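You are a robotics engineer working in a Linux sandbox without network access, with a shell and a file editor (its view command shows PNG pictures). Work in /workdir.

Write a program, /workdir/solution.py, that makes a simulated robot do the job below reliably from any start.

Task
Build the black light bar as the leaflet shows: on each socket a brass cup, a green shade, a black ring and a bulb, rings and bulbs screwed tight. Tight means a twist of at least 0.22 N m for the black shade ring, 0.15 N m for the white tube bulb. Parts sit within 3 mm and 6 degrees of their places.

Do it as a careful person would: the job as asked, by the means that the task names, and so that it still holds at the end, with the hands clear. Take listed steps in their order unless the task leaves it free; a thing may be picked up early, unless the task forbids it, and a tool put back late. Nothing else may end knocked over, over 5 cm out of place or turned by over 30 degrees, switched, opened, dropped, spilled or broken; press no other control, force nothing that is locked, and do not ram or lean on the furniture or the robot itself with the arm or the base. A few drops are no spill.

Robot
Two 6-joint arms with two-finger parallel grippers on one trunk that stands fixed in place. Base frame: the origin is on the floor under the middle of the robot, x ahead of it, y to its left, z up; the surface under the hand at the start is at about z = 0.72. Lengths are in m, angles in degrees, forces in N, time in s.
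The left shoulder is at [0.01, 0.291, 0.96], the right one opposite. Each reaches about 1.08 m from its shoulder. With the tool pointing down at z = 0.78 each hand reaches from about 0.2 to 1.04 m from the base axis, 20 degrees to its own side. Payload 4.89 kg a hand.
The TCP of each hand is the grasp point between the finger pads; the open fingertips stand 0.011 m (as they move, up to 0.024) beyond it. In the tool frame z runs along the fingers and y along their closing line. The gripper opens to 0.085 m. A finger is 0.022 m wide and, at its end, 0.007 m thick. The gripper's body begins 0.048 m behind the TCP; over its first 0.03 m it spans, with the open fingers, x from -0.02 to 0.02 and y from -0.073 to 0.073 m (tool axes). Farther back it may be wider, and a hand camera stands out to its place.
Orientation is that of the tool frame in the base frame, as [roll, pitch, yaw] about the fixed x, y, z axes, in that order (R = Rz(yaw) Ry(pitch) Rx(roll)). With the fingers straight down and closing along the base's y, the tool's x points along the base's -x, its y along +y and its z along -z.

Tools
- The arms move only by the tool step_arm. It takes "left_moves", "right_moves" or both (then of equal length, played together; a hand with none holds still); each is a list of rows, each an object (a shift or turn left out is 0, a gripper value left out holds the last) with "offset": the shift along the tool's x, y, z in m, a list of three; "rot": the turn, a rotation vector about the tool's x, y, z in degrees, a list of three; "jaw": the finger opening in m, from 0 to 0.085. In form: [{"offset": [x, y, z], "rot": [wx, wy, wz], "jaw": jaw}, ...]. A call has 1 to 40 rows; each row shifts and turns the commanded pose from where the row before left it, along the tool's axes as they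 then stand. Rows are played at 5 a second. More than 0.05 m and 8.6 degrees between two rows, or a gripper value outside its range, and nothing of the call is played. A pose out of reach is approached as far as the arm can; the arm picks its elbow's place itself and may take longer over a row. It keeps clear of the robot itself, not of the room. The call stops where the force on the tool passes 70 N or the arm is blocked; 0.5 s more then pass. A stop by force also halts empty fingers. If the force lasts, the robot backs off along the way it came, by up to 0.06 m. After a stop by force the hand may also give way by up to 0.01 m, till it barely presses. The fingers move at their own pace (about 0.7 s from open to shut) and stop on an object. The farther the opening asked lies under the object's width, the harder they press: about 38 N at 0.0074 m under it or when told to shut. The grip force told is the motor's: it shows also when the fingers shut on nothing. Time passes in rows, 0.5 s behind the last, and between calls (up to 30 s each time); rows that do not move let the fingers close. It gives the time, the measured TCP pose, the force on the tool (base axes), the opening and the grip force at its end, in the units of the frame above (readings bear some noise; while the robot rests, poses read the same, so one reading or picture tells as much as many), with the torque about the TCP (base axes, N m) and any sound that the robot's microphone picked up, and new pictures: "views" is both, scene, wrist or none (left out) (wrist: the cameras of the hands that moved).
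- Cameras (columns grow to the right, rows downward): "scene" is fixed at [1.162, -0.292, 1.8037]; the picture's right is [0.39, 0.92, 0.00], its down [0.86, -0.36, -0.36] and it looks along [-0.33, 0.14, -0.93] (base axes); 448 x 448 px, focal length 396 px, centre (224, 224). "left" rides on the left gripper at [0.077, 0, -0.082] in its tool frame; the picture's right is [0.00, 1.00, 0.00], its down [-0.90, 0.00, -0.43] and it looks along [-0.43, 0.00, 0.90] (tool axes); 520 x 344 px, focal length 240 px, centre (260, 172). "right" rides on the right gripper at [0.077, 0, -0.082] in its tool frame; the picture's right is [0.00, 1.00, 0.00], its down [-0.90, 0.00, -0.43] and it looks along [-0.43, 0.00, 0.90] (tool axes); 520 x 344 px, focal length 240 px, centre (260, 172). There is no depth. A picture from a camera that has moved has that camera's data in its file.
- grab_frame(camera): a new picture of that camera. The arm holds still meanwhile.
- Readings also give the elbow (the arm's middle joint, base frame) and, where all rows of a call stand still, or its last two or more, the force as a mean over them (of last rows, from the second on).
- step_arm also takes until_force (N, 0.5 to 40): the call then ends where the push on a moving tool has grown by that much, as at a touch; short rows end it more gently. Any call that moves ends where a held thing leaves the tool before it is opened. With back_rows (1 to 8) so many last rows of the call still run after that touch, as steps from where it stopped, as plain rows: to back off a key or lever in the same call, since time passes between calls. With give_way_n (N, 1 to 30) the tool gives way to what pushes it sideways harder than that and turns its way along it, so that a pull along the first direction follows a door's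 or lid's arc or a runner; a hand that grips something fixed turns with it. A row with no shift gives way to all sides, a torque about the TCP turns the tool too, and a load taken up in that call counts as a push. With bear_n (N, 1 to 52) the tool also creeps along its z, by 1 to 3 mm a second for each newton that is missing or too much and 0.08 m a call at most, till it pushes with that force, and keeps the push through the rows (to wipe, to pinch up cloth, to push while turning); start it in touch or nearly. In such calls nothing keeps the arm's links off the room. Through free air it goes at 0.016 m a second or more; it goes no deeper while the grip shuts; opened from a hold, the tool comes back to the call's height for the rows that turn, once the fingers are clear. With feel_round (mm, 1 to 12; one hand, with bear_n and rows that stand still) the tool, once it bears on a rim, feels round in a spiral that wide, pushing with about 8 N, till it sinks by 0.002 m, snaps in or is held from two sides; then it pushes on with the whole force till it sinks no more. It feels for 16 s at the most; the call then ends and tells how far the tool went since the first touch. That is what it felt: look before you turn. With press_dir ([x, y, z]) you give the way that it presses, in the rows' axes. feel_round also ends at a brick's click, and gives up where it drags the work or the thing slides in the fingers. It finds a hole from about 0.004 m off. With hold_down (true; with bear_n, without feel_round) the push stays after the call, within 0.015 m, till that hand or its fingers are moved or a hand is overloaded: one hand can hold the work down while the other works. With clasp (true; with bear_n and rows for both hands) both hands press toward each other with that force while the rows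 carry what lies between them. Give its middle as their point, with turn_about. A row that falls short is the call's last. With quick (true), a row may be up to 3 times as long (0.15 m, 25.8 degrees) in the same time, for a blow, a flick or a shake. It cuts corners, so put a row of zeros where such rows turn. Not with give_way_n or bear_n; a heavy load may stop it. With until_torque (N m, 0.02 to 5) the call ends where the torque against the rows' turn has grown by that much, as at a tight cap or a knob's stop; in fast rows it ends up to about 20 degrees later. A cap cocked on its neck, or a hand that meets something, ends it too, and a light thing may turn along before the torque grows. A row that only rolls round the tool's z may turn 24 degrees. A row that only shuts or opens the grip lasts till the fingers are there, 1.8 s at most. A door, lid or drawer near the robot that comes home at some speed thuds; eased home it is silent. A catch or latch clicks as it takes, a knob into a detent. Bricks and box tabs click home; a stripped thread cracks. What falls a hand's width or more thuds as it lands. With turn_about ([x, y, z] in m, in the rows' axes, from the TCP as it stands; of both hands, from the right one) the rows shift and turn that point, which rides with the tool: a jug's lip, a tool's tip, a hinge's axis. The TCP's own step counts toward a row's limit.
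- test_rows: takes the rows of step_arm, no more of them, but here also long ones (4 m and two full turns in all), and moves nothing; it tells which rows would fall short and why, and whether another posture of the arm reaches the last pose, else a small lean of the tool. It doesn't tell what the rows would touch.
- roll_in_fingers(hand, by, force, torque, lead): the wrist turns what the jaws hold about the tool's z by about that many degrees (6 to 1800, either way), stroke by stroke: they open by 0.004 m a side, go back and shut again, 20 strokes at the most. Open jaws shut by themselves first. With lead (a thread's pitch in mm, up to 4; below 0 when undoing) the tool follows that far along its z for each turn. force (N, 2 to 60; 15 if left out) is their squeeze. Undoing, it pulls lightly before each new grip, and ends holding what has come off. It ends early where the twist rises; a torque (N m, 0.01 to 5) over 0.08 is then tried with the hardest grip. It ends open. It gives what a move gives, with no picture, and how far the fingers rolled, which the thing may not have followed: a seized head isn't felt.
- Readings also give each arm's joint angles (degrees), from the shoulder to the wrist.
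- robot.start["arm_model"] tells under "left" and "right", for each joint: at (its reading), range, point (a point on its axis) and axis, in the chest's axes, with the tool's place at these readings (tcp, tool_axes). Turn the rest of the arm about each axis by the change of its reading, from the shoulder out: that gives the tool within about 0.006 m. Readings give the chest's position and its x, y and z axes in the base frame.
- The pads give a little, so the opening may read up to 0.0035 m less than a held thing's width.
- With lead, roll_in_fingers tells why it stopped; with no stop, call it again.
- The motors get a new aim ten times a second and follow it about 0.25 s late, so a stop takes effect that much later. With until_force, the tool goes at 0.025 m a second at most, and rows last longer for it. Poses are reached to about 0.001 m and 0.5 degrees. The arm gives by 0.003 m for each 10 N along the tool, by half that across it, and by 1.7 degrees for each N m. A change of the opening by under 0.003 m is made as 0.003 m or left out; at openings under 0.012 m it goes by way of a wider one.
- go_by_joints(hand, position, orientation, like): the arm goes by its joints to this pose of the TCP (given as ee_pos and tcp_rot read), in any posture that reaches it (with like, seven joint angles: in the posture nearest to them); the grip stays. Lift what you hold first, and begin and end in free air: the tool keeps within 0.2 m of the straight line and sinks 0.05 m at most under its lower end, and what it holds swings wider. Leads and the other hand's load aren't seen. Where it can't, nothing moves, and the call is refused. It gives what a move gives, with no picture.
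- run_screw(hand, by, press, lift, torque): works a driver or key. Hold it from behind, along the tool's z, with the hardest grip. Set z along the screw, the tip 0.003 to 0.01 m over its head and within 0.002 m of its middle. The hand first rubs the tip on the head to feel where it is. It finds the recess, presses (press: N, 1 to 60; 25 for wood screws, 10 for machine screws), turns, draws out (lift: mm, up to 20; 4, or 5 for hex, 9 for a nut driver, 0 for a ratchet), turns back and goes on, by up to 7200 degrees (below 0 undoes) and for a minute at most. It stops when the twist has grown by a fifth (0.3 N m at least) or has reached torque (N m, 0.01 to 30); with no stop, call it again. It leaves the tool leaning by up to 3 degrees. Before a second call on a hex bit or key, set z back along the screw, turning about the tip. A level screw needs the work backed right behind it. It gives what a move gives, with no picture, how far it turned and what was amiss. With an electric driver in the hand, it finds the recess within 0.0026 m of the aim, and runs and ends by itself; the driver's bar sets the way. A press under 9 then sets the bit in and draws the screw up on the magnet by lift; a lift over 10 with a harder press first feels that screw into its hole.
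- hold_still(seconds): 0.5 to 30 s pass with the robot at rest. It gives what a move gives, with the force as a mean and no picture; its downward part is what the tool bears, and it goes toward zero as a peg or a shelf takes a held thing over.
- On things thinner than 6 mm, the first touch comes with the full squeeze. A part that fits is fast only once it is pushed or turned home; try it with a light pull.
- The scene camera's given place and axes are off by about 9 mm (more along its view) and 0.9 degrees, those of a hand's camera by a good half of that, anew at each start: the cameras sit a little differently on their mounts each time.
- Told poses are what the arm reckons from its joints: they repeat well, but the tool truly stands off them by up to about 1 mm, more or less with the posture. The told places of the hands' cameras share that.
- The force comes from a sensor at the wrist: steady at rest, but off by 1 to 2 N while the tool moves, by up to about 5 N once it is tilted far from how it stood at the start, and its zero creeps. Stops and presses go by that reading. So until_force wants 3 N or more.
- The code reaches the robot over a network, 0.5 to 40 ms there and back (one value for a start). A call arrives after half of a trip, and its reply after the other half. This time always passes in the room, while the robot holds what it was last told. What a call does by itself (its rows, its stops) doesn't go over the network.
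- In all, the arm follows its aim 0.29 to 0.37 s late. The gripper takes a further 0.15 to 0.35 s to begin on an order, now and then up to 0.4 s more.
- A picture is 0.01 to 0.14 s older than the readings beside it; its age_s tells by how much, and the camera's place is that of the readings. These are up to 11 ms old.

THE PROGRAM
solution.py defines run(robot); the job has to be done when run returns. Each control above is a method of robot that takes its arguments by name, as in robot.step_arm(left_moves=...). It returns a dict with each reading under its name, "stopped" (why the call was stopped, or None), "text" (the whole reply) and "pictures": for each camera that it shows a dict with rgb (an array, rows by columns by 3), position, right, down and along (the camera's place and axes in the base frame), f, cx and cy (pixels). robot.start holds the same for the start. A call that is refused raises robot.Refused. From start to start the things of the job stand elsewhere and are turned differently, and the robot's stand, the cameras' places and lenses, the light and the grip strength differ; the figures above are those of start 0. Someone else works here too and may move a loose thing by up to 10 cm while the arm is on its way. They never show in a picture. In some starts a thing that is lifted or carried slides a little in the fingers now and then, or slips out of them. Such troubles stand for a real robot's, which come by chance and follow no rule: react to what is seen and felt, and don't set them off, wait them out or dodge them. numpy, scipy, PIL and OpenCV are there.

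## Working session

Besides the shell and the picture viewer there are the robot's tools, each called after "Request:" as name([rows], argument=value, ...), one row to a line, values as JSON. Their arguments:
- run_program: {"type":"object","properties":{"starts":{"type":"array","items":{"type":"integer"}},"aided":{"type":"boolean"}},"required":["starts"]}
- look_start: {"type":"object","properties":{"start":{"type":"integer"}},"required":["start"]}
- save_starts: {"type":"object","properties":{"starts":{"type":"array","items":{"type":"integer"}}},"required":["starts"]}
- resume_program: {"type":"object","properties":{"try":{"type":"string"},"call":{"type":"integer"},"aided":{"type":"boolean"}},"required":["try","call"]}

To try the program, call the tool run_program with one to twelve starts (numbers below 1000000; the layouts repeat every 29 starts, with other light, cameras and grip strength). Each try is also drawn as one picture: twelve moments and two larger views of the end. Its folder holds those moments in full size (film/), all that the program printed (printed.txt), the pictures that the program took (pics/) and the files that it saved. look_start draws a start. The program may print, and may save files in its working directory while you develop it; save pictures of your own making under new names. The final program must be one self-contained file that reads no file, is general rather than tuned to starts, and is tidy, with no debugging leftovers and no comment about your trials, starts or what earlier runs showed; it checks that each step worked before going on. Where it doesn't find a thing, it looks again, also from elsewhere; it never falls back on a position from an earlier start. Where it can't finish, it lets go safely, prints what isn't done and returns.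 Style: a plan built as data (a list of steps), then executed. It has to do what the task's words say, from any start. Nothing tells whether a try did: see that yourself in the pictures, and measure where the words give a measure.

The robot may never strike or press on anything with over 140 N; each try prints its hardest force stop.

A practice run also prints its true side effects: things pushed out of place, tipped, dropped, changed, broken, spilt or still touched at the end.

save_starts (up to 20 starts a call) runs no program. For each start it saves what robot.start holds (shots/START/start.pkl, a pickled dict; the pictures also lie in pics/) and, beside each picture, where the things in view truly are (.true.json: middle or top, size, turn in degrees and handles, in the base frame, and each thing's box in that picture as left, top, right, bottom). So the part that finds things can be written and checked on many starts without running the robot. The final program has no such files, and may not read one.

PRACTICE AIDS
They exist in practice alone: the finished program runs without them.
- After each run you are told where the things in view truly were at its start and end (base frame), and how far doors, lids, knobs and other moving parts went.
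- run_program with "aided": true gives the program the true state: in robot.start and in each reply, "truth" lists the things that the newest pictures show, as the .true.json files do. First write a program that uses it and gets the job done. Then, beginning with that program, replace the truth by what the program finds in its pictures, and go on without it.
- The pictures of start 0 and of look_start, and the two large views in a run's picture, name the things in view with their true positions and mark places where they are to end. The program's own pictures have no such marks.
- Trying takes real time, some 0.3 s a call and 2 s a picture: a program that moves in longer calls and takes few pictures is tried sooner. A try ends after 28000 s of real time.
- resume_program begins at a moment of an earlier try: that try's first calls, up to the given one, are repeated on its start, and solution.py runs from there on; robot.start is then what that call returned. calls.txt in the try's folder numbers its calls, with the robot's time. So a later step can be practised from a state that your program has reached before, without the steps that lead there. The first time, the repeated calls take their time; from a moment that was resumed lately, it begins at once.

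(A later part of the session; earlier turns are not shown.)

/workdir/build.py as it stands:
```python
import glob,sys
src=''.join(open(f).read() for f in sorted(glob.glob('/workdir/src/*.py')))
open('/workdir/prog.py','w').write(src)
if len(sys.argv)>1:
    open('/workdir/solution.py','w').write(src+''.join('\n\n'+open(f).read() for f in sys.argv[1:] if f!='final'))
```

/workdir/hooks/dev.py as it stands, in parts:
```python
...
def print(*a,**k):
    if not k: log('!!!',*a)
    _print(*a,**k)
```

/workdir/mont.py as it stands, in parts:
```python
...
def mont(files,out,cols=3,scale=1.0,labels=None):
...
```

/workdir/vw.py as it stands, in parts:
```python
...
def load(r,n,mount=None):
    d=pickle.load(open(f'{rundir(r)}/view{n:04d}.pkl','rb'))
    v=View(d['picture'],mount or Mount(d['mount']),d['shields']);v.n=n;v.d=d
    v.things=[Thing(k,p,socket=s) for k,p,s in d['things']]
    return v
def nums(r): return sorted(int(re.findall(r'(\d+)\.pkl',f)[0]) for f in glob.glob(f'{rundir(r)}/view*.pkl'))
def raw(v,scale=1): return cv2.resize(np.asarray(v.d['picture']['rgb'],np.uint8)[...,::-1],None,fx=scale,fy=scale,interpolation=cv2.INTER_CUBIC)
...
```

```bash
cd /workdir && cat src/e_hand.py src/g_job.py
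```

```text
# --------------------------------------------------------------------------- motion

class Rig:
    """The robot's controls and its latest readings."""

    def __init__(self, robot):
        self.robot, self.readings = robot, dict(robot.start)

    def call(self, control, **arguments):
        try:
            reply = getattr(self.robot, control)(**arguments)
        except self.robot.Refused as refusal:
            raise Trouble(f"{control} was refused: {refusal}") from None
        self.readings.update(reply)
        return reply


def eased(length, stride):
    """Shares of a way at which to put rows so that the hand gathers and loses speed gently."""
    times = np.linspace(0, 1, int(1.5 * length / stride + 2.5 * min(length / stride, 1)) + 2)[1:]
    return times ** 2 * (3 - 2 * times)


def between(start, end, shares):
    spin = Rotation.from_matrix(start[:3, :3].T @ end[:3, :3]).as_rotvec()
    axes = start[:3, :3] @ Rotation.from_rotvec(np.outer(shares, spin)).as_matrix()
    return frame(axes, start[:3, 3] + np.outer(shares, end[:3, 3] - start[:3, 3]))


class Hand:
    """One arm and its gripper: where they are, what they hold, and their moves."""

    STILL = {"offset": [0.0, 0.0, 0.0]}
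    TURN_AS_LENGTH = 0.0055   # a degree of turn counts as this much way when rows are spaced

    def __init__(self, rig, room, arm):
        self.rig, self.room, self.arm, self.side = rig, room, arm, arm.side
        self.mount = Mount(np.eye(4))
        self.view = self.camera = None                  # the last view, and the camera's pose in the tool frame
        self.held = self.hold = self.grasp = None       # a part, the tool's pose in its frame, and the grasp

    def reading(self, name):
        return np.array(self.rig.readings[f"{self.side}_{name}"], float)

    @property
    def pose(self):
        return frame(Rotation.from_euler("xyz", self.reading("tcp_rot"), degrees=True).as_matrix(), self.reading("ee_pos"))

    @property
    def joints(self):
        return self.arm.joints(self.pose)

    @property
    def opening(self):
        return min(float(self.reading("opening")), 0.085)

    def balls(self):
        """Balls round the hand and what it holds, in the tool frame."""
        balls = hand_balls(self.opening)
        if self.held:
            centres, radii = Thing(self.held.kind, np.linalg.inv(self.hold)).balls()
            balls = np.r_[balls, np.c_[centres, radii, np.zeros_like(radii)]]
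        return balls

    def play(self, rows, **options):
        """Play rows; returns the last reply, whose stop, if any, is the caller's to judge."""
        for first in range(0, len(rows), 40):
            reply = self.rig.call("step_arm", **{f"{self.side}_moves": rows[first:first + 40]}, **options)
            if reply["stopped"]:
                break
        if self.held:
            self.held.pose = self.pose @ np.linalg.inv(self.hold)
            if "left the tool" in (reply["stopped"] or "") or abs(self.opening - self.grasp.width) > GRIP_SLACK:
                lost, self.held = self.held, None
                raise Trouble(f"the {lost.kind} slipped out of the {self.side} hand")
        return reply

    def follow(self, poses, **options):
        steps = np.linalg.inv(np.r_[self.pose[None], poses[:-1]]) @ poses
        spins = Rotation.from_matrix(steps[:, :3, :3]).as_rotvec(degrees=True)
        reply = self.play([{"offset": step[:3, 3].tolist(), "rot": spin.tolist()} for step, spin in zip(steps, spins)], **options)
        if reply["stopped"] and not options:
            raise Trouble(f"the {self.side} arm stopped: {reply['stopped']}")
        return reply

    def line(self, goal, stride=0.015):
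        """Go straight to a pose through free air."""
        length, turned = gap(self.pose, goal)
        self.follow(between(self.pose, goal, eased(length + turned * self.TURN_AS_LENGTH, stride)))

    def feel(self, goal, force):
        """Go slowly and straight toward a pose; returns whether something was touched on the way."""
        count = int(gap(self.pose, goal)[0] / 0.003) + 1
        return bool(self.follow(between(self.pose, goal, np.arange(1, count + 1) / count), until_force=force)["stopped"])

    def sweep(self, way):
        """Go through joint postures, coming to rest at each."""
        for start, end in zip(way, way[1:]):
            shares = np.linspace(0, 1, 25)
            tools = self.arm.tool(start + shares[:, None] * (end - start))
            gone = np.r_[0, np.cumsum([max(length, turned * self.TURN_AS_LENGTH) for length, turned in map(gap, tools, tools[1:])])]
            if gone[-1] > 1e-4:
                shares = np.interp(eased(gone[-1], 0.028 if self.held else 0.04) * gone[-1], gone, shares)
                self.follow(self.arm.tool(start + shares[:, None] * (end - start)))

    def travel(self, goal):
        """Go to a pose by a way that is clear of everything."""
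        try:
            self.sweep(self.room.route(self.arm, self.joints, self.arm.joints(goal), self.balls(), (self.held,)))
            length, turned = gap(self.pose, goal)
            if length > 0.01 or turned > 3:
                raise Trouble(f"the {self.side} arm fell short by {length * 1000:.0f} mm and {turned:.0f} degrees")
        except Trouble:
            self.room.hitches.append(goal)
            raise

    def reach_down(self, goal, thing):
        """Lower the open fingers round a part, ready to stop at a touch."""
        if self.feel(goal, 7):
            if gap(self.pose, goal)[0] > 0.003:
                self.room.hitches.append(goal)
                raise Trouble(f"the hand met something on the way down to the {thing.kind}")
            self.line(shift(0.001 * way_out(goal)) @ self.pose)

    def park(self):
        if np.abs(self.joints - Arm.PARKED).max() > 2:
            self.travel(self.arm.tool(Arm.PARKED))

    def set_jaw(self, opening):
        if abs(opening - self.opening) > 0.001:
            self.play([{"jaw": float(np.clip(opening, 0, 0.085))}] + [self.STILL] * 4)

    def grip(self, thing, grasp, pick):
        """Shut the fingers firmly on a part and make sure that it is between them."""
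        self.set_jaw(grasp.width - 0.014)
        if abs(self.opening - grasp.width) > GRIP_SLACK:
            found = self.opening
            self.set_jaw(grasp.opening)
            raise Trouble(f"the fingers found {found * 1000:.0f} mm where the {thing.kind} should be")
        off_centre = local(self.pose, pick[:3, 3])[1]
        thing.pose = shift(-off_centre * self.pose[:3, 1]) @ thing.pose
        self.held, self.hold, self.grasp = thing, np.linalg.inv(thing.pose) @ self.pose, grasp

    def release(self, opening):
        self.held = None
        self.set_jaw(opening)

    def shields(self, tool):
        """Balls round what may hide things from the camera: the gripper, its own arm and the other arm."""
        balls = hand_balls(self.opening)
        balls = balls[balls[:, 0] < 0.04]
        own = [column[:Arm.LONG_LINKS] for column in self.arm.balls(self.arm.joints(tool), balls)[:2]]
        pieces = (place(tool, balls[:, :3]), balls[:, 3] + 0.0015), own, self.room.idle[self.side]
        return [np.concatenate(column) for column in zip(*pieces)]

    def look(self):
        picture = self.play([self.STILL] * 2, views="wrist")["pictures"][self.side]
        self.view = View(picture, self.mount, self.shields(self.pose))
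        self.camera = np.linalg.inv(self.pose) @ self.view.told
        return self.view

    def sight(self, tool):
        """The geometry of the view that the camera would have with the tool at this pose."""
        view = copy(self.view)
        view.told, view.shields = tool @ self.camera, self.shields(tool)
        return view

    def back_off(self):
        """Rise from wherever the fingers are to where they are over everything on the table."""
        poses = shift(np.arange(0.005, 0.17, 0.005)[:, None] * way_out(self.pose)) @ self.pose
        poses = poses[(poses[:, 2, 3] < TABLE + 0.2) & np.logical_and.accumulate(self.arm.in_range(self.arm.joints(poses)))]
        if len(poses):
            self.line(poses[-1], 0.008)


def make_way(hands, worker):
    """Only one arm is over the table at a time."""
    for hand in hands:
        if hand is not worker:
            hand.park()


# -------------------------------------------------------------------------- the job

class Job:
    """The steps of the job. Each checks its own result, raises Trouble if it isn't right, and may be tried again."""

    def __init__(self, robot):
        start = robot.start
        arms = [Arm(side, np.add(start["arm_model"][side]["point"][0], start["chest position"])) for side in ("left", "right")]
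        self.rig, self.room = Rig(robot), Room(arms)
        self.hands = [Hand(self.rig, self.room, arm) for arm in arms]
        self.eyes, self.planner = Eyes(self.rig, self.room, self.hands), Planner(self.room)

    def hand_of(self, arm):
        """The hand of an arm, the other arm having made way for it."""
        hand = self.hands[self.room.arms.index(arm)]
        make_way(self.hands, hand)
        return hand

    def clear_view(self):
        parked = Arm.PARKED
        for hand in self.hands:
            rise = hand.arm.tool(parked)[2, 3] - hand.pose[2, 3]
            hand.line(shift(max(rise, 0) * Z) @ hand.pose)
            hand.sweep([hand.joints, parked])

    def survey(self):
        self.eyes.survey()

    def calibrate(self):
        self.eyes.calibrate(self.planner)

    def take_stock(self):
        self.eyes.take_stock(self.planner)

    def make_room(self):
        """Move the parts that would be out of reach behind the shades."""
        for _ in range(2 * len(SOCKETS)):
            move = self.planner.early_move()
            if not move:
                return
            self.carry(move)

    def fit(self, kind, count):
        """Bring parts of a kind to the sockets until this many sit there."""
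        for _ in range(8):
            if len(self.room.seated(kind)) >= count:
                return
            self.carry(self.planner.next_move(kind))
        raise Trouble(f"no {kind} got to its socket")

    def screw(self, kind, count):
        """Screw parts of a kind down until this many are tight; one whose thread doesn't take is set on anew."""
        for _ in range(5):
            self.fit(kind, count)
            slack = [thing for thing in self.room.seated(kind) if not thing.tight]
            if not slack:
                return
            self.tighten(slack[0])
        raise Trouble(f"the {kind} doesn't get tight")

    def carry(self, move):
        """Make one carry, unless a close look at the part shows that it has to be planned anew."""
        hand, before = self.hand_of(move.arm), move.thing.pose
        hand.set_jaw(move.grasp.opening)
        hand.travel(table_tracks(move.pick[None])[0, -1])
        self.eyes.look_round(hand.look(), move.thing)
        move = move.thing in self.room.things and gap(before, move.thing.pose)[0] < 0.015 and self.planner.kept(move, before)
        if move:
            self.take(hand, move)
            if move.socket is None:
                self.put_down(hand, move.drop)
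            else:
                self.put_on(hand, move.socket, move.drop)

    def take(self, hand, move):
        pick, _, near, hover = table_tracks(move.pick[None])[0]
        hand.line(near)
        hand.reach_down(pick, move.thing)
        hand.grip(move.thing, move.grasp, pick)
        move.thing.socket, move.thing.rolled = None, 0.0
        hand.line(hover, 0.01)

    def put_down(self, hand, drop):
        """Lay the held part on the table."""
        thing = hand.held
        drop, near, _, hover = table_tracks(drop[None])[0]
        hand.travel(hover)
        hand.line(near, 0.01)
        hand.feel(shift(-0.003 * Z) @ drop, 5)
        hand.release(hand.grasp.opening)
        thing.pose = resting(thing)
        hand.line(hover, 0.01)

    def put_on(self, hand, socket, drop):
        """Set the held part on a socket, let go, and see that it sits there.

        A bulb that sinks past the mouth of the thread would only spin there, so it is taken on to another socket."""
        thing, part = hand.held, PARTS[hand.held.kind]
        while True:
            sunk = self.set_on(hand, socket, drop) < -SEAT_SLACK and thing.kind == "bulb"
            if sunk:
                thing.refused.add(socket)
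            untried = [other for other in self.room.open_to(thing) if sunk and other not in thing.refused]
            goal = self.planner.best_socket(hand.arm, thing, hand.hold, untried)
            if not goal:
                break
            self.lift_off(hand, thing)
            socket, drop, _ = goal
        hand.release(release_opening(thing.kind))
        thing.pose, thing.socket, thing.seated = self.room.seat(socket, part.home if untried else part.set_down), socket, not untried
        self.lift_off(hand, thing)
        self.check_seat(hand, thing)

    def set_on(self, hand, socket, drop):
        """Bring the held part down on a socket by sight and by feel; returns how far over its seat it stops."""
        thing = hand.held
        for miss in (0, 0.004, -0.004):     # a part may slide unseen along the camera's line of sight
            hand.travel(self.planner.socket_view(hand, socket_tracks(thing.kind, drop[None])[0, -1], socket))
            view = hand.look()
            self.eyes.refit_hold(view, hand)
            if self.eyes.refit_bar(view) < LIKELY:
                raise Trouble("the socket is not where it was")
            cost, drop = self.planner.set_on(hand.arm, thing, hand.hold, socket, like=drop)
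            if not np.isfinite(cost):
                raise Trouble(f"the {thing.kind} has shifted too far in the fingers")
            aim = shift(miss * unit(np.cross(drop[:3, 1], Z))) @ drop
            hand.travel(socket_tracks(thing.kind, aim[None])[0, -1])
            if self.insert(hand, aim):
                return hand.pose[2, 3] - drop[2, 3]
            self.lift_off(hand, thing)
        raise Trouble(f"the {thing.kind} doesn't go onto its socket")

    def insert(self, hand, drop):
        """Lower the held part till it bears, feeling for the opening if it stops short; returns whether it is in."""
        depth = SOCKET_TOP - PARTS[hand.held.kind].set_down
        hand.line(shift((depth + 0.006) * Z) @ drop, 0.005)
        for force in (6, 9):
            hand.feel(shift((drop[2, 3] - 0.009 - hand.pose[2, 3]) * Z) @ hand.pose, force)
            if hand.pose[2, 3] - drop[2, 3] < 0.003:
                return True
        felt = hand.play([Hand.STILL] * 5, bear_n=8, feel_round=5, press_dir=(-hand.pose[2, :3]).tolist())["stopped"]
        return hand.pose[2, 3] - drop[2, 3] < (depth - 0.005 if "held from two sides" in (felt or "") else 0.004)

    def lift_off(self, hand, thing):
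        """Rise from a part on a socket, with it or without, by as much as takes its foot well over the socket."""
        hand.line(shift(max(TABLE + SOCKET_TOP + 0.015 - thing.pose[2, 3], 0.02) * Z) @ hand.pose, 0.008)

    def check_seat(self, hand, thing):
        """Look at a part that was just let go on its socket. One that doesn't sit right stays loose, to be taken again."""
        if not self.eyes.inspect(thing, [hand.look()], [hand], self.planner):
            self.room.things.remove(thing)
            raise Trouble(f"the {thing.kind} is not on its socket")
        if thing.pose[2, 3] < TABLE + PARTS[thing.kind].set_down - SEAT_SLACK:
            self.room.note_refusal(thing)

    def tighten(self, thing):
        """Screw a part down until the twist rises. One that jams before the end of its thread is undone again."""
        part, hand = PARTS[thing.kind], self.reach_over(thing)
        fast = self.roll(hand, thing)
        jammed = fast and thing.rolled < 0.7 * part.thread
        if jammed:
            self.rig.call("roll_in_fingers", hand=hand.side, by=-thing.rolled - 360, force=30, lead=-part.pitch)
            hand.set_jaw(part.width + 0.01)
            thing.pose = self.room.seat(thing.socket, part.set_down)
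        elif not fast:
            self.room.note_refusal(thing)
        thing.tight = thing.seated = fast and not jammed
        hand.line(shift(0.044 * Z) @ hand.pose, 0.008)

    def reach_over(self, thing):
        """Put open fingers round a part on its socket from above; returns the hand."""
        arm, tool = self.planner.over_socket(thing, self.room.arms)
        hand = self.hand_of(arm)
        hand.set_jaw(PARTS[thing.kind].width + 0.01)
        hand.travel(shift(0.035 * Z) @ tool)
        self.eyes.refit_bar(hand.look())
        _, tool = self.planner.over_socket(thing, [arm])
        hand.line(shift(0.025 * Z) @ tool, 0.008)
        hand.reach_down(tool, thing)
        return hand

    def roll(self, hand, thing):
        """Turn a part till it withstands its twist twice running; returns False if it goes on turning instead."""
        part = PARTS[thing.kind]
        for _ in range(8):
            reply = self.rig.call("roll_in_fingers", hand=hand.side, by=max(1.1 * part.thread - thing.rolled, 300),
                                  force=18, torque=part.twist, lead=part.pitch)
            stop, rolled = reply["stopped"], reply.get("fingers rolled", 0.0)
            if stop and "torque asked for" not in stop:
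                raise Trouble(f"screwing the {thing.kind} stopped: {stop}")
            thing.rolled += rolled
            thing.pose = self.room.seat(thing.socket, max(part.set_down - part.pitch * thing.rolled / 360_000, part.home))
            if stop and rolled < 40:
                return True
            if not stop and thing.rolled > 1.3 * part.thread:
                break
        return False

    def withdraw(self):
        for hand in self.hands:
            hand.park()

    def let_go(self):
        """After trouble: get the fingers clear, and lay down what they hold."""
        for hand in self.hands:
            if not hand.held:
                hand.set_jaw(min(hand.opening + 0.004, 0.085))
            hand.back_off()
            if hand.held:
                self.eyes.refit_hold(hand.look(), hand)
                self.put_down(hand, self.planner.set_down(hand.arm, hand.held, hand.grasp._replace(pose=hand.hold)))

    def recover(self):
        self.let_go()
        if self.room.doubt:
            self.survey()
        else:
            self.take_stock()


def resting(thing):
    """The pose in which a part that is let go just over the table comes to rest."""
    spot = shift(thing.middle * (1, 1, 0))
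    if thing.axis[2] > 0.8:
        return spot @ STANDING
    return spot @ turn(Z, np.degrees(np.arctan2(thing.axis[1], thing.axis[0]))) @ lying(thing.kind)


class Step(NamedTuple):
    title: str
    action: object
    arguments: tuple = ()


def build_plan():
    """The leaflet's order: all cups, all shades, the rings, the bulbs."""
    plan = [Step("move the arms out of the view", Job.clear_view),
            Step("find the bar and the parts", Job.survey),
            Step("calibrate the cameras", Job.calibrate),
            Step("make sure of every part", Job.take_stock)]
    for kind, part in PARTS.items():
        if kind == "shade":
            plan.append(Step("move the parts that the shades would shut in", Job.make_room))
        for count, which in enumerate(("first", "second", "third"), 1):
            plan.append(Step(f"put on the {which} {kind}", Job.fit, (kind, count)))
            if part.pitch:
                plan.append(Step(f"screw the {which} {kind} tight", Job.screw, (kind, count)))
    return plan + [Step("move the hands clear", Job.withdraw)]


def attempt(job, step, tries=7):
    """Do a step, recovering from trouble between tries; returns whether it is done."""
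    for number in range(tries):
        try:
            if number:
                job.recover()
            step.action(job, *step.arguments)
            return True
        except Trouble as trouble:
            print(f"Trouble with '{step.title}': {trouble}.")
    return False


def run(robot):
    job, plan = Job(robot), build_plan()
    for index, step in enumerate(plan):
        if not attempt(job, step):
            for action in (job.let_go, job.withdraw):
                try:
                    action()
                except Trouble as trouble:
                    print(f"While letting go: {trouble}.")
            print("Not done: " + "; ".join(left.title for left in plan[index:]) + ".")
            return
    print("The light bar is built.")
```

```bash
cd /workdir && cat hooks/dev.py hooks/x_look.py hooks/resume.py vw.py ed.py summ.py; ls; ls runs | tail -30
```

```text
# development hook: logs to log.txt, pickles views; never part of the final program
import pickle,time,functools,sys
np.set_printoptions(precision=4,suppress=True,linewidth=200)
_LOG=open('log.txt','w');_T0=time.time();_S={'truth':[],'n':0,'job':None,'pic':0}
_NAMES={'brass socket cup':'cup','green enamel shade':'shade','black shade ring':'ring','white tube bulb':'bulb','bulb block':'block','leaflet':'leaflet','black light bar':'bar'}
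def log(*a):
    j=_S['job'];print(f"[{_S['n']} {j.rig.readings.get('time_s',0):.0f}s/{time.time()-_T0:.0f}]",*a,file=_LOG,flush=True)
def terr(t):
    c=[x for x in _S['truth'] if _NAMES.get(x['name'])==t.kind]
    if not c: return '-'
    x=min(c,key=lambda x:np.linalg.norm(np.array(x['centre'])-t.middle))
    return f"{np.round((t.middle-x['centre'])*1000,1)} tilt {angle(t.axis,Z):.0f}/{x['tilt']}"
_call=Rig.call
def call(self,control,**kw):
    r=_call(self,control,**kw);_S['n']+=1
    if r.get('pictures'):
        _S['truth']=r.get('truth',[]);_S['lastpics']=r['pictures']
    if r['stopped'] or control=='roll_in_fingers' or 'sound' in str(r.keys()) or 'leant' in str(r.keys()):
        s=kw.get('hand') or ('left' if 'left_moves' in kw else 'right')
        log('   ',control,{k:v for k,v in kw.items() if not k.endswith('moves') and k!='press_dir'},(r['stopped'] or '').replace('the force on the tool changed by as much as was asked','TOUCH').split('; the commanded')[0],r.get(s+'_ee_pos'),r.get(s+'_tcp_rot'),'F',r.get(s+'_wrist_force'),'jaw',r.get(s+'_opening'),{k:v for k,v in r.items() if not k.startswith(('left','right','chest','pictures','text','truth','time_s','stopped'))})
    return r
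Rig.call=call
_vinit=View.__init__
def vinit(self,picture,mount,shields):
    _vinit(self,picture,mount,shields);j=_S['job'];self.n=_S['n']
    pickle.dump(dict(picture=picture,mount=mount.pose,shields=shields,truth=_S['truth'],things=[(t.kind,t.pose,t.socket) for t in j.room.things],state=[dict(vars(t)) for t in j.room.things],
        hands=[(h.side,h.pose,h.opening,h.held and j.room.things.index(h.held),h.hold) for h in j.hands]),open(f"view{_S['n']:04d}.pkl",'wb'))
View.__init__=vinit
_jinit=Job.__init__
def jinit(self,robot): _jinit(self,robot);_S['job']=self
Job.__init__=jinit
def wrap(cls,name,after):
    f=getattr(cls,name)
    @functools.wraps(f)
    def g(*a,**k):
        r=f(*a,**k);after(r,*a,**k);return r
    setattr(cls,name,g)
def _room(r,e,*a):
    for t in e.room.things: log('   ',t.kind,t.middle,f'{e.views[0].agreement(t,e.room.things):.2f}',terr0(t))
    log('   table',e.table.sides,e.table.ends,[(b.pose[1,3].round(3),b.half[2]) for b in e.room.bounds])
    for m in [e.mount]+[h.mount for h in e.hands]: log('   mount',m.pose[:3,3]*1000,Rotation.from_matrix(m.pose[:3,:3]).as_rotvec(degrees=True))
def terr0(t):
    k=_S['truth'];_S['truth']=_S.get('t0',[]);r=terr(t);_S['truth']=k;return r
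wrap(Eyes,'overview',lambda r,e:_S.update(t0=_S['truth']))
wrap(Eyes,'calibrate',_room);wrap(Eyes,'take_stock',lambda r,e,p:log('   stock',[(t.kind,t.middle.round(3).tolist()) for t in e.room.on_table()]))
wrap(Eyes,'strike_out',lambda r,e,t:log('    STRUCK',t.kind,t.middle))
wrap(Job,'tighten',lambda r,j,t:log('    TIGHT' if t.tight else '    NOTTIGHT',t.kind,t.socket,t.rolled))
wrap(Eyes,'refit',lambda r,e,v,t,l:(v.mount is not e.mount or not r) and log('    refit',t.kind,r,f'{v.agreement(t,e.room.things):.2f}',t.middle,terr(t)))
wrap(Eyes,'refit_bar',lambda r,e,v:log('    bar',f'{r:.2f}',e.room.bar.middle,f'{np.degrees(np.arctan2(*e.room.bar.pose[1::-1,0])):.2f}'))
def _hold(r,e,v,h):
    nom=Thing(h.held.kind,h.pose@np.linalg.inv(_S['hold0']))
    log('    hold',h.held.kind,f'{r:.2f}','slide',(h.held.middle-nom.middle)@h.pose[:3,:3]*1000,f'{angle(h.held.axis,nom.axis):.1f}deg','err',terr(h.held))
wrap(Eyes,'refit_hold',_hold)
wrap(Eyes,'seating',lambda r,e,v,t:log('    seating',t.kind,t.socket,f'{r[0]:.2f} {r[1][2,3]-TABLE:.4f}',terr(Thing(t.kind,r[1]))))
wrap(Planner,'next_move',lambda m,*a:log('  move',m.thing.kind,m.thing.middle,m.arm.side,f'cost {m.cost:.1f} pitch {angle(m.pick[:3,2],-Z):.0f} open {m.grasp.opening:.3f} socket',m.socket))
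wrap(Planner,'early_move',lambda m,*a:m and log('  early',m.thing.kind,m.thing.middle,m.arm.side,f'cost {m.cost:.1f}',m.drop[:3,3]))
wrap(Hand,'grip',lambda r,h,t,g,p:(log('    grip',h.opening),_S.update(hold0=h.hold)))
wrap(Job,'insert',lambda r,j,h,d:log('    insert',r,(h.pose[:3,3]-d[:3,3])*1000,h.reading('wrist_force')))
_attempt=attempt
def attempt(job,step,tries=7):
    log(step.title);return _attempt(job,step,tries)
_print=print
def print(*a,**k):
    if not k: log('!!!',*a)
    _print(*a,**k)
LL=[(0.4,-0.1,0,-20,1.32),(0.5,-0.35,45,-20,1.2),(0.6,-0.35,90,0,1.32),(0.72,-0.35,90,0,1.16),(0.72,-0.25,135,0,1.16),(0.62,-0.14,45,0,1.16)]
def lk(arm,x,y,yaw,pitch,z):
    s=arm.mirror[1];return shift((x,y*s,z))@turn(Z,yaw*s)@turn(Y,180+pitch)
def run(robot):
    job=Job(robot);job.clear_view()
    for hand in job.hands:
        for L in LL:
            hand.sweep([hand.joints,hand.arm.joints(lk(hand.arm,*L))]);hand.look()
        hand.sweep([hand.joints,Arm.PARKED])
# development: continue from the state of an earlier run
import glob as _glob,re as _re
def restore(job,rdir,call):
    def ld(f): d=pickle.load(open(f,'rb'));d['n']=int(_re.findall(r'(\d+)\.pkl',f)[0]);return d
    ds=[ld(f) for f in sorted(_glob.glob(f'/workdir/runs/{rdir}/view*.pkl'))];_S['n']=call
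    first=[d for d in ds if np.abs(d['mount']-np.eye(4)).max()>0 and d['picture']['rgb'].shape[1]!=448][0]
    last=[d for d in ds if d['n']<=max(call,first['n'])][-1]
    for d in ds:
        p=d['picture']
        if p['rgb'].shape[1]==448: job.eyes.mount.pose=d['mount'];continue
        k=int(np.argmin([np.linalg.norm(h[1][:3,3]-p['position']) for h in d['hands']]));h=job.hands[k]
        if np.abs(d['mount']-np.eye(4)).max()>0: h.mount.pose=d['mount']
        h.view=View.__new__(View);_vinit(h.view,p,h.mount,d['shields']);h.camera=np.linalg.inv(d['hands'][k][1])@h.view.told
    job.eyes.views=[]
    for d,m in zip(ds[:3],[job.eyes.mount]+[h.mount for h in job.hands]):
        v=View.__new__(View);_vinit(v,d['picture'],m,d['shields']);job.eyes.views.append(v)
    job.room.things=[Thing(**t) for t in first['state']];job.eyes.map_table();job.room.things=[Thing(**t) for t in last['state']]
    job.room.doubt=0.0
# load pickled views of a run
import pickle,glob,sys,re
from world import *
from mont import mont
def rundir(r):
    a=str(r).split("_");return glob.glob(f"/workdir/runs/{int(a[0]):03d}_start"+(a[1] if a[1:] else "*"))[0]
def load(r,n,mount=None):
    d=pickle.load(open(f'{rundir(r)}/view{n:04d}.pkl','rb'))
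    v=View(d['picture'],mount or Mount(d['mount']),d['shields']);v.n=n;v.d=d
    v.things=[Thing(k,p,socket=s) for k,p,s in d['things']]
    return v
def nums(r): return sorted(int(re.findall(r'(\d+)\.pkl',f)[0]) for f in glob.glob(f'{rundir(r)}/view*.pkl'))
def raw(v,scale=1): return cv2.resize(np.asarray(v.d['picture']['rgb'],np.uint8)[...,::-1],None,fx=scale,fy=scale,interpolation=cv2.INTER_CUBIC)
def crop(im,v,p,half,scale):
    c=((v.pixels(p)+.5)*scale).astype(int);h=half*scale
    return cv2.copyMakeBorder(im,h,h,h,h,cv2.BORDER_CONSTANT)[max(c[1],0):max(c[1],0)+2*h,max(c[0],0):max(c[0],0)+2*h]
if __name__=='__main__':
    r=sys.argv[1];ns=[int(a) for a in sys.argv[2:] if a.isdigit()];sc=2 if len(ns)<=2 else 1
    vs=[load(r,n) for n in ns]
    mont([raw(v,sc) if 'raw' in sys.argv else draw(v,v.things,sc) for v in vs],'v/a.png',1 if sc==2 else 3 if len(ns)>4 else 2,labels=ns)
def sub(f,a,b):
    s=open(f).read();assert s.count(a)==1,(f,a,s.count(a));open(f,'w').write(s.replace(a,b))
def between(f,a,b,new):
    s=open(f).read();i=s.index(a);j=s.index(b,i) if b else len(s);open(f,'w').write(s[:i]+new+s[j:])
A,B,C,D,H,F,G=['src/'+n+'.py' for n in ('a_shapes','b_arm','c_plan','d_vision','e_hand','f_survey','g_job')]
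import sys,glob,re
for d in sorted(glob.glob(f'/workdir/runs/{int(sys.argv[1]):03d}_start*'),key=lambda d:int(d.split('start')[1])):
    L=open(d+'/log.txt').read().splitlines();s=int(d.split('start')[1])
    print(f'== {s} (layout {s%29})',L[-1][:90],'tight:',[round(float(l.split()[-1])) for l in L if ' TIGHT' in l])
    for l in L:
        if ('!!!' in l and 'is built' not in l) or 'STRUCK' in l or 'NOTTIGHT' in l or 'insert False' in l or 'thud' in l: print('   ',l[:190])
    p=open(d+'/printed.txt').read()
    if 'Traceback' in p: print(p[-900:])
ba0.py
build.py
data
dims.py
ds.py
ed.py
geo.py
hooks
look.pkl
look.py
m_left.npy
m_right.npy
mont.py
o1.txt
o2.txt
old
pics
plot.py
prof.py
prog.py
replay.py
runs
shots
solution.py
src
src_v1
src_v2
src_v3
start0
summ.py
t1.py
t2.py
t3.py
t35.py
t4.py
t46.py
t5.py
t5b.py
t6.py
t7.py
t8.py
t9.py
tab.py
thold.py
thold2.py
tp28.py
tplan.py
ua.py
v
vw.py
world.py
x
025_start29
026_start29
027_start29
028_start58
028_start59
028_start64
028_start65
028_start66
028_start68
028_start69
028_start72
028_start75
028_start80
028_start83
028_start86
030_start7
031_start7
032_start65
036_start100
036_start103
036_start105
036_start107
036_start110
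036_start112
036_start128
036_start143
036_start156
036_start164
036_start222
036_start64
```

```bash
cd /workdir && cat world.py tab.py mont.py look.py | head -150; python3 build.py hooks/dev.py; python3 -c "
from vw import *
print(nums('36_64'))
"
```

```text
# offline helpers: rooms from the truth
import pickle,numpy as np
from prog import *
from tab import truth
np.set_printoptions(precision=4,suppress=True,linewidth=200)
NAMES={'brass socket cup':'cup','green enamel shade':'shade','black shade ring':'ring','white tube bulb':'bulb','bulb block':'block','leaflet':'leaflet'}
FLIP=(6,11,12,19,27)
def true_thing(t,flip=False):
    k=NAMES.get(t['name']);c=np.array(t['centre'],float)
    if k is None: return None
    if k=='bulb' and t['tilt']>45:
        return Thing(k,shift((c[0],c[1],0))@turn(Z,t['yaw']-90)@lying(k))
    if k=='block': return Thing(k,shift((c[0],c[1],TABLE))@turn(Z,t['yaw']+90))
    if k=='leaflet': return Thing(k,shift((c[0],c[1],TABLE))@turn(Z,t['yaw']))
    return Thing(k,shift(c-KINDS[k].middle*Z))
def true_room(i):
    d=pickle.load(open(f'/workdir/shots/{i}/start.pkl','rb'))
    arms=[Arm(s,np.array(d['arm_model'][s]['point'][0] if isinstance(d['arm_model'][s],dict) and 'point' in d['arm_model'][s] else d['arm_model'][s]['joints'][0]['point'])+d['chest position']) for s in ('left','right')]
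    room=Room(arms);T=truth(i)
    room.things=[x for x in (true_thing(t) for t in T) if x]
    return room,T,d
if __name__=='__main__':
    d=pickle.load(open('shots/0/start.pkl','rb'));print(d.keys());print(d['arm_model']['left'])
    for i in range(29):
        T=truth(i);print(i,[(t['name'],t['centre'],t['yaw']) for t in T if t['name'] not in NAMES or t['name'] in('bulb block','leaflet')],len([t for t in T if NAMES.get(t['name']) in PARTS]))
BAR={}
def true_bar(i,T):
    for t in T:
        if t['name']=='black light bar': return np.array(t['centre'][:2]),t['yaw']
    b=[t for t in T if t['name']=='bulb block'][0]['centre']
    return np.array({1:(.85,-.21),17:(.85,-.11),23:(.8,-.11)}.get(i,(b[0]+.07,b[1]-.3))),90
def full_room(i):
    d=pickle.load(open(f'/workdir/shots/{i}/start.pkl','rb'))
    arms=[Arm(s,np.array(d['arm_model'][s]['point'][0])+d['chest position']) for s in ('left','right')]
    room=Room(arms);T=truth(i)
    room.things=[x for x in (true_thing(t) for t in T) if x]
    c,yaw=true_bar(i,T)
    bar=Thing('bar',shift((*c,TABLE))@turn(Z,yaw));room.things.append(bar)
    room.bounds=[Box((.5,2,2),bar.pose@shift((-.53-.5,0,0))),Box((.5,2,.1),bar.pose@shift((.55+.5,0,0))),Box((.5,2,.3),bar.pose@shift((.74+.5,0,0)))]
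    g=np.stack(np.meshgrid(np.arange(-.43,.48,.02),np.arange(-.12,.46,.02),[0]),-1).reshape(-1,3)
    room.spots=place(bar.pose,g)*(1,1,0);room.doubt=0.0
    return room
def why(room,arm,tool,hand,without=()):
    q=arm.joints(tool)
    if not arm.in_range(q): return f'range {np.round(q)}'
    c,r,own=arm.balls(q,hand);res=[(own,'own',-1),]
    def add(d,name): k=int(np.argmin(d));res.append((d[k],name,k-19))
    add(c[:,2]-TABLE-r,'table')
    for n,b in enumerate(room.bounds): add(b.distance(c)-r,f'bound{n}')
    for t in room.things:
        if t not in without: add(t.distance(c)-r,t.kind)
    res.sort(key=lambda x:x[0])
    return f'{np.round(q)} '+' '.join(f'{n}:{k}:{d*1000:.1f}' for d,n,k in res[:3])
def draw(view,things,scale=2,known=None):
    im=cv2.resize(np.clip(view.rgb,0,255).astype(np.uint8)[...,::-1],None,fx=scale,fy=scale,interpolation=cv2.INTER_CUBIC).copy()
    for t in things:
        m=view.match(t,things if known is None else known,2)
        good=(m.weights>.3)&(abs(m.misses())<1)
        for p,g in zip((view.pixels(place(t.pose,m.points))+.5)*scale,good):
            x,y=int(p[0]),int(p[1]);im[max(y-scale//3,0):y+1+scale//3,max(x-scale//3,0):x+1+scale//3]=(0,255,0) if g else (0,0,255)
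    return im
def arm_shields(room,d):
    cs,rs=[],[]
    for a in room.arms:
        p=frame(Rotation.from_euler('xyz',d[a.side+'_tcp_rot'],degrees=True).as_matrix(),d[a.side+'_ee_pos'])
        c,r,_=a.balls(a.joints(p),hand_balls(.085));cs.append(c);rs.append(r)
    return np.concatenate(cs),np.concatenate(rs)
import json,pickle,numpy as np
def truth(i):
    T={}
    for c in ['scene','left','right']:
        for t in json.load(open(f'shots/{i}/pics/000_{c}.true.json'))['things']:
            T[(t['name'],tuple(t['centre']))]=t
    return list(T.values())
if __name__=='__main__':
  names=set()
  for i in range(29):
    d=pickle.load(open(f'shots/{i}/start.pkl','rb'))
    T=truth(i)
    print(i,'L',d['left_ee_pos'],'R',d['right_ee_pos'],d['chest position'],'cam',d['pictures']['scene']['position'],d['pictures']['scene']['f'],d['pictures']['left']['f'])
    for t in T: names.add((t['name'],tuple(t['size'])))
    for n in ['leaflet','bulb block']:
        print('   ',n,[(t['centre'],t['yaw']) for t in T if t['name']==n],end='')
    print()
  print(names)
import sys,cv2,numpy as np
def mont(files,out,cols=3,scale=1.0,labels=None):
    ims=[cv2.imread(f) if isinstance(f,str) else f for f in files]
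    ims=[cv2.resize(i,None,fx=scale,fy=scale,interpolation=cv2.INTER_CUBIC) for i in ims]
    h=max(i.shape[0] for i in ims);w=max(i.shape[1] for i in ims)
    rows=(len(ims)+cols-1)//cols
    M=np.zeros((rows*h,cols*w,3),np.uint8)
    for k,i in enumerate(ims):
        i=i.copy()
        if labels: cv2.putText(i,str(labels[k]),(4,16),0,0.55,(0,255,255),2)
        M[k//cols*h:k//cols*h+i.shape[0],k%cols*w:k%cols*w+i.shape[1]]=i
    cv2.imwrite(out,M)
from world import *
import itertools
rooms=[full_room(i) for i in (0,2,6,25)]
d=pickle.load(open('shots/0/start.pkl','rb'));arms=rooms[0].arms
v0=View(d['pictures']['right'],Mount(np.eye(4)),None)
P=frame(Rotation.from_euler('xyz',d['right_tcp_rot'],degrees=True).as_matrix(),d['right_ee_pos']);cam=np.linalg.inv(P)@v0.told
def tool(arm,x,y,yaw,pitch,z=1.16):
    s=arm.mirror[1];return shift((x,y*s,z))@turn(Z,yaw*s)@turn(Y,180+pitch)
def view(room,arm,T):
    v=copy(v0);v.told=T@cam;b=hand_balls(.085);b=b[b[:,0]<.04];c,r,_=arm.balls(arm.joints(T),hand_balls(.085));o=room.idle[arm.side]
    v.shields=(np.r_[place(T,b[:,:3]),c[:15],o[0]],np.r_[b[:,3]+.0015,r[:15],o[1]]);return v
def score(L):
    res=[]
    for room in rooms:
        g=np.stack(np.meshgrid(np.arange(-.48,.7,.04),np.arange(-.18,.49,.04),[.01]),-1).reshape(-1,3);g=place(room.bar.pose,g)
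        leaf=room.all('leaflet')[0];g=g[(np.abs(local(leaf.pose,g))[:,0]>.25)|(local(leaf.pose,g)[:,1]<-.12)]
        row=[]
        for arm in arms:
            v=view(room,arm,tool(arm,*L));dist=np.linalg.norm(g-v.eye,axis=1)
            cov=v.shows(g,[leaf],.015)*np.clip(1.7-dist/.75,0,1)
            f=lambda t:len(v.edges(t,[leaf]).points)/len(t.edges(v.eye).points)
            row.append(np.r_[cov,f(room.bar)**4,f(leaf)**3])
        res.append(np.array(row))
    return res
if __name__=='__main__':
    C=[]
    for L in itertools.product((.4,.5,.6,.7),(-.4,-.25,-.1),(-135,-90,-45,0,45,90,135),(-20,0,25),(1.2,1.32)):
        q=arms[1].joints(tool(arms[1],*L))
        if arms[1].in_range(q) and q[2]>25 and abs(q[5])<150 and rooms[0].clearance(arms[1],q,hand_balls(.085))>.029 and rooms[2].clearance(arms[0],q,hand_balls(.085))>.029: C.append((L,score(L)))
    print(len(C));pickle.dump(C,open('look.pkl','wb'))
    def merit(S):
        m=[]
        for k in range(len(rooms)):
            t=sum(s[1][k].sum(0) for s in S);m.append((1-np.exp(-t[:-2]*1.2)).mean()+.25*(1-np.exp(-t[-2:]*.6)).sum())
        return np.mean(m)+np.min(m)
    for n in (3,):
        S=C[:n]
        for it in range(4):
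            for j in range(n): S[j]=max(C,key=lambda c:merit(S[:j]+[c]+S[j+1:]))
        print([s[0] for s in S],merit(S))
        for k in range(len(rooms)):
            t=sum((s[1][k]>0).sum(0) for s in S);print(np.bincount(t[:-2]),np.concatenate([s[1][k][:,-2:] for s in S]).T.round(1))
[6, 8, 10, 12, 14, 16, 19, 21, 23, 25, 27, 29]
```

```bash
cd /workdir && python3 -c "
from vw import *
r='36_64';ns=nums(r)
mont([raw(load(r,n)) for n in ns],'v/a.png',3,labels=ns)
"
```

```text
(no output)
```

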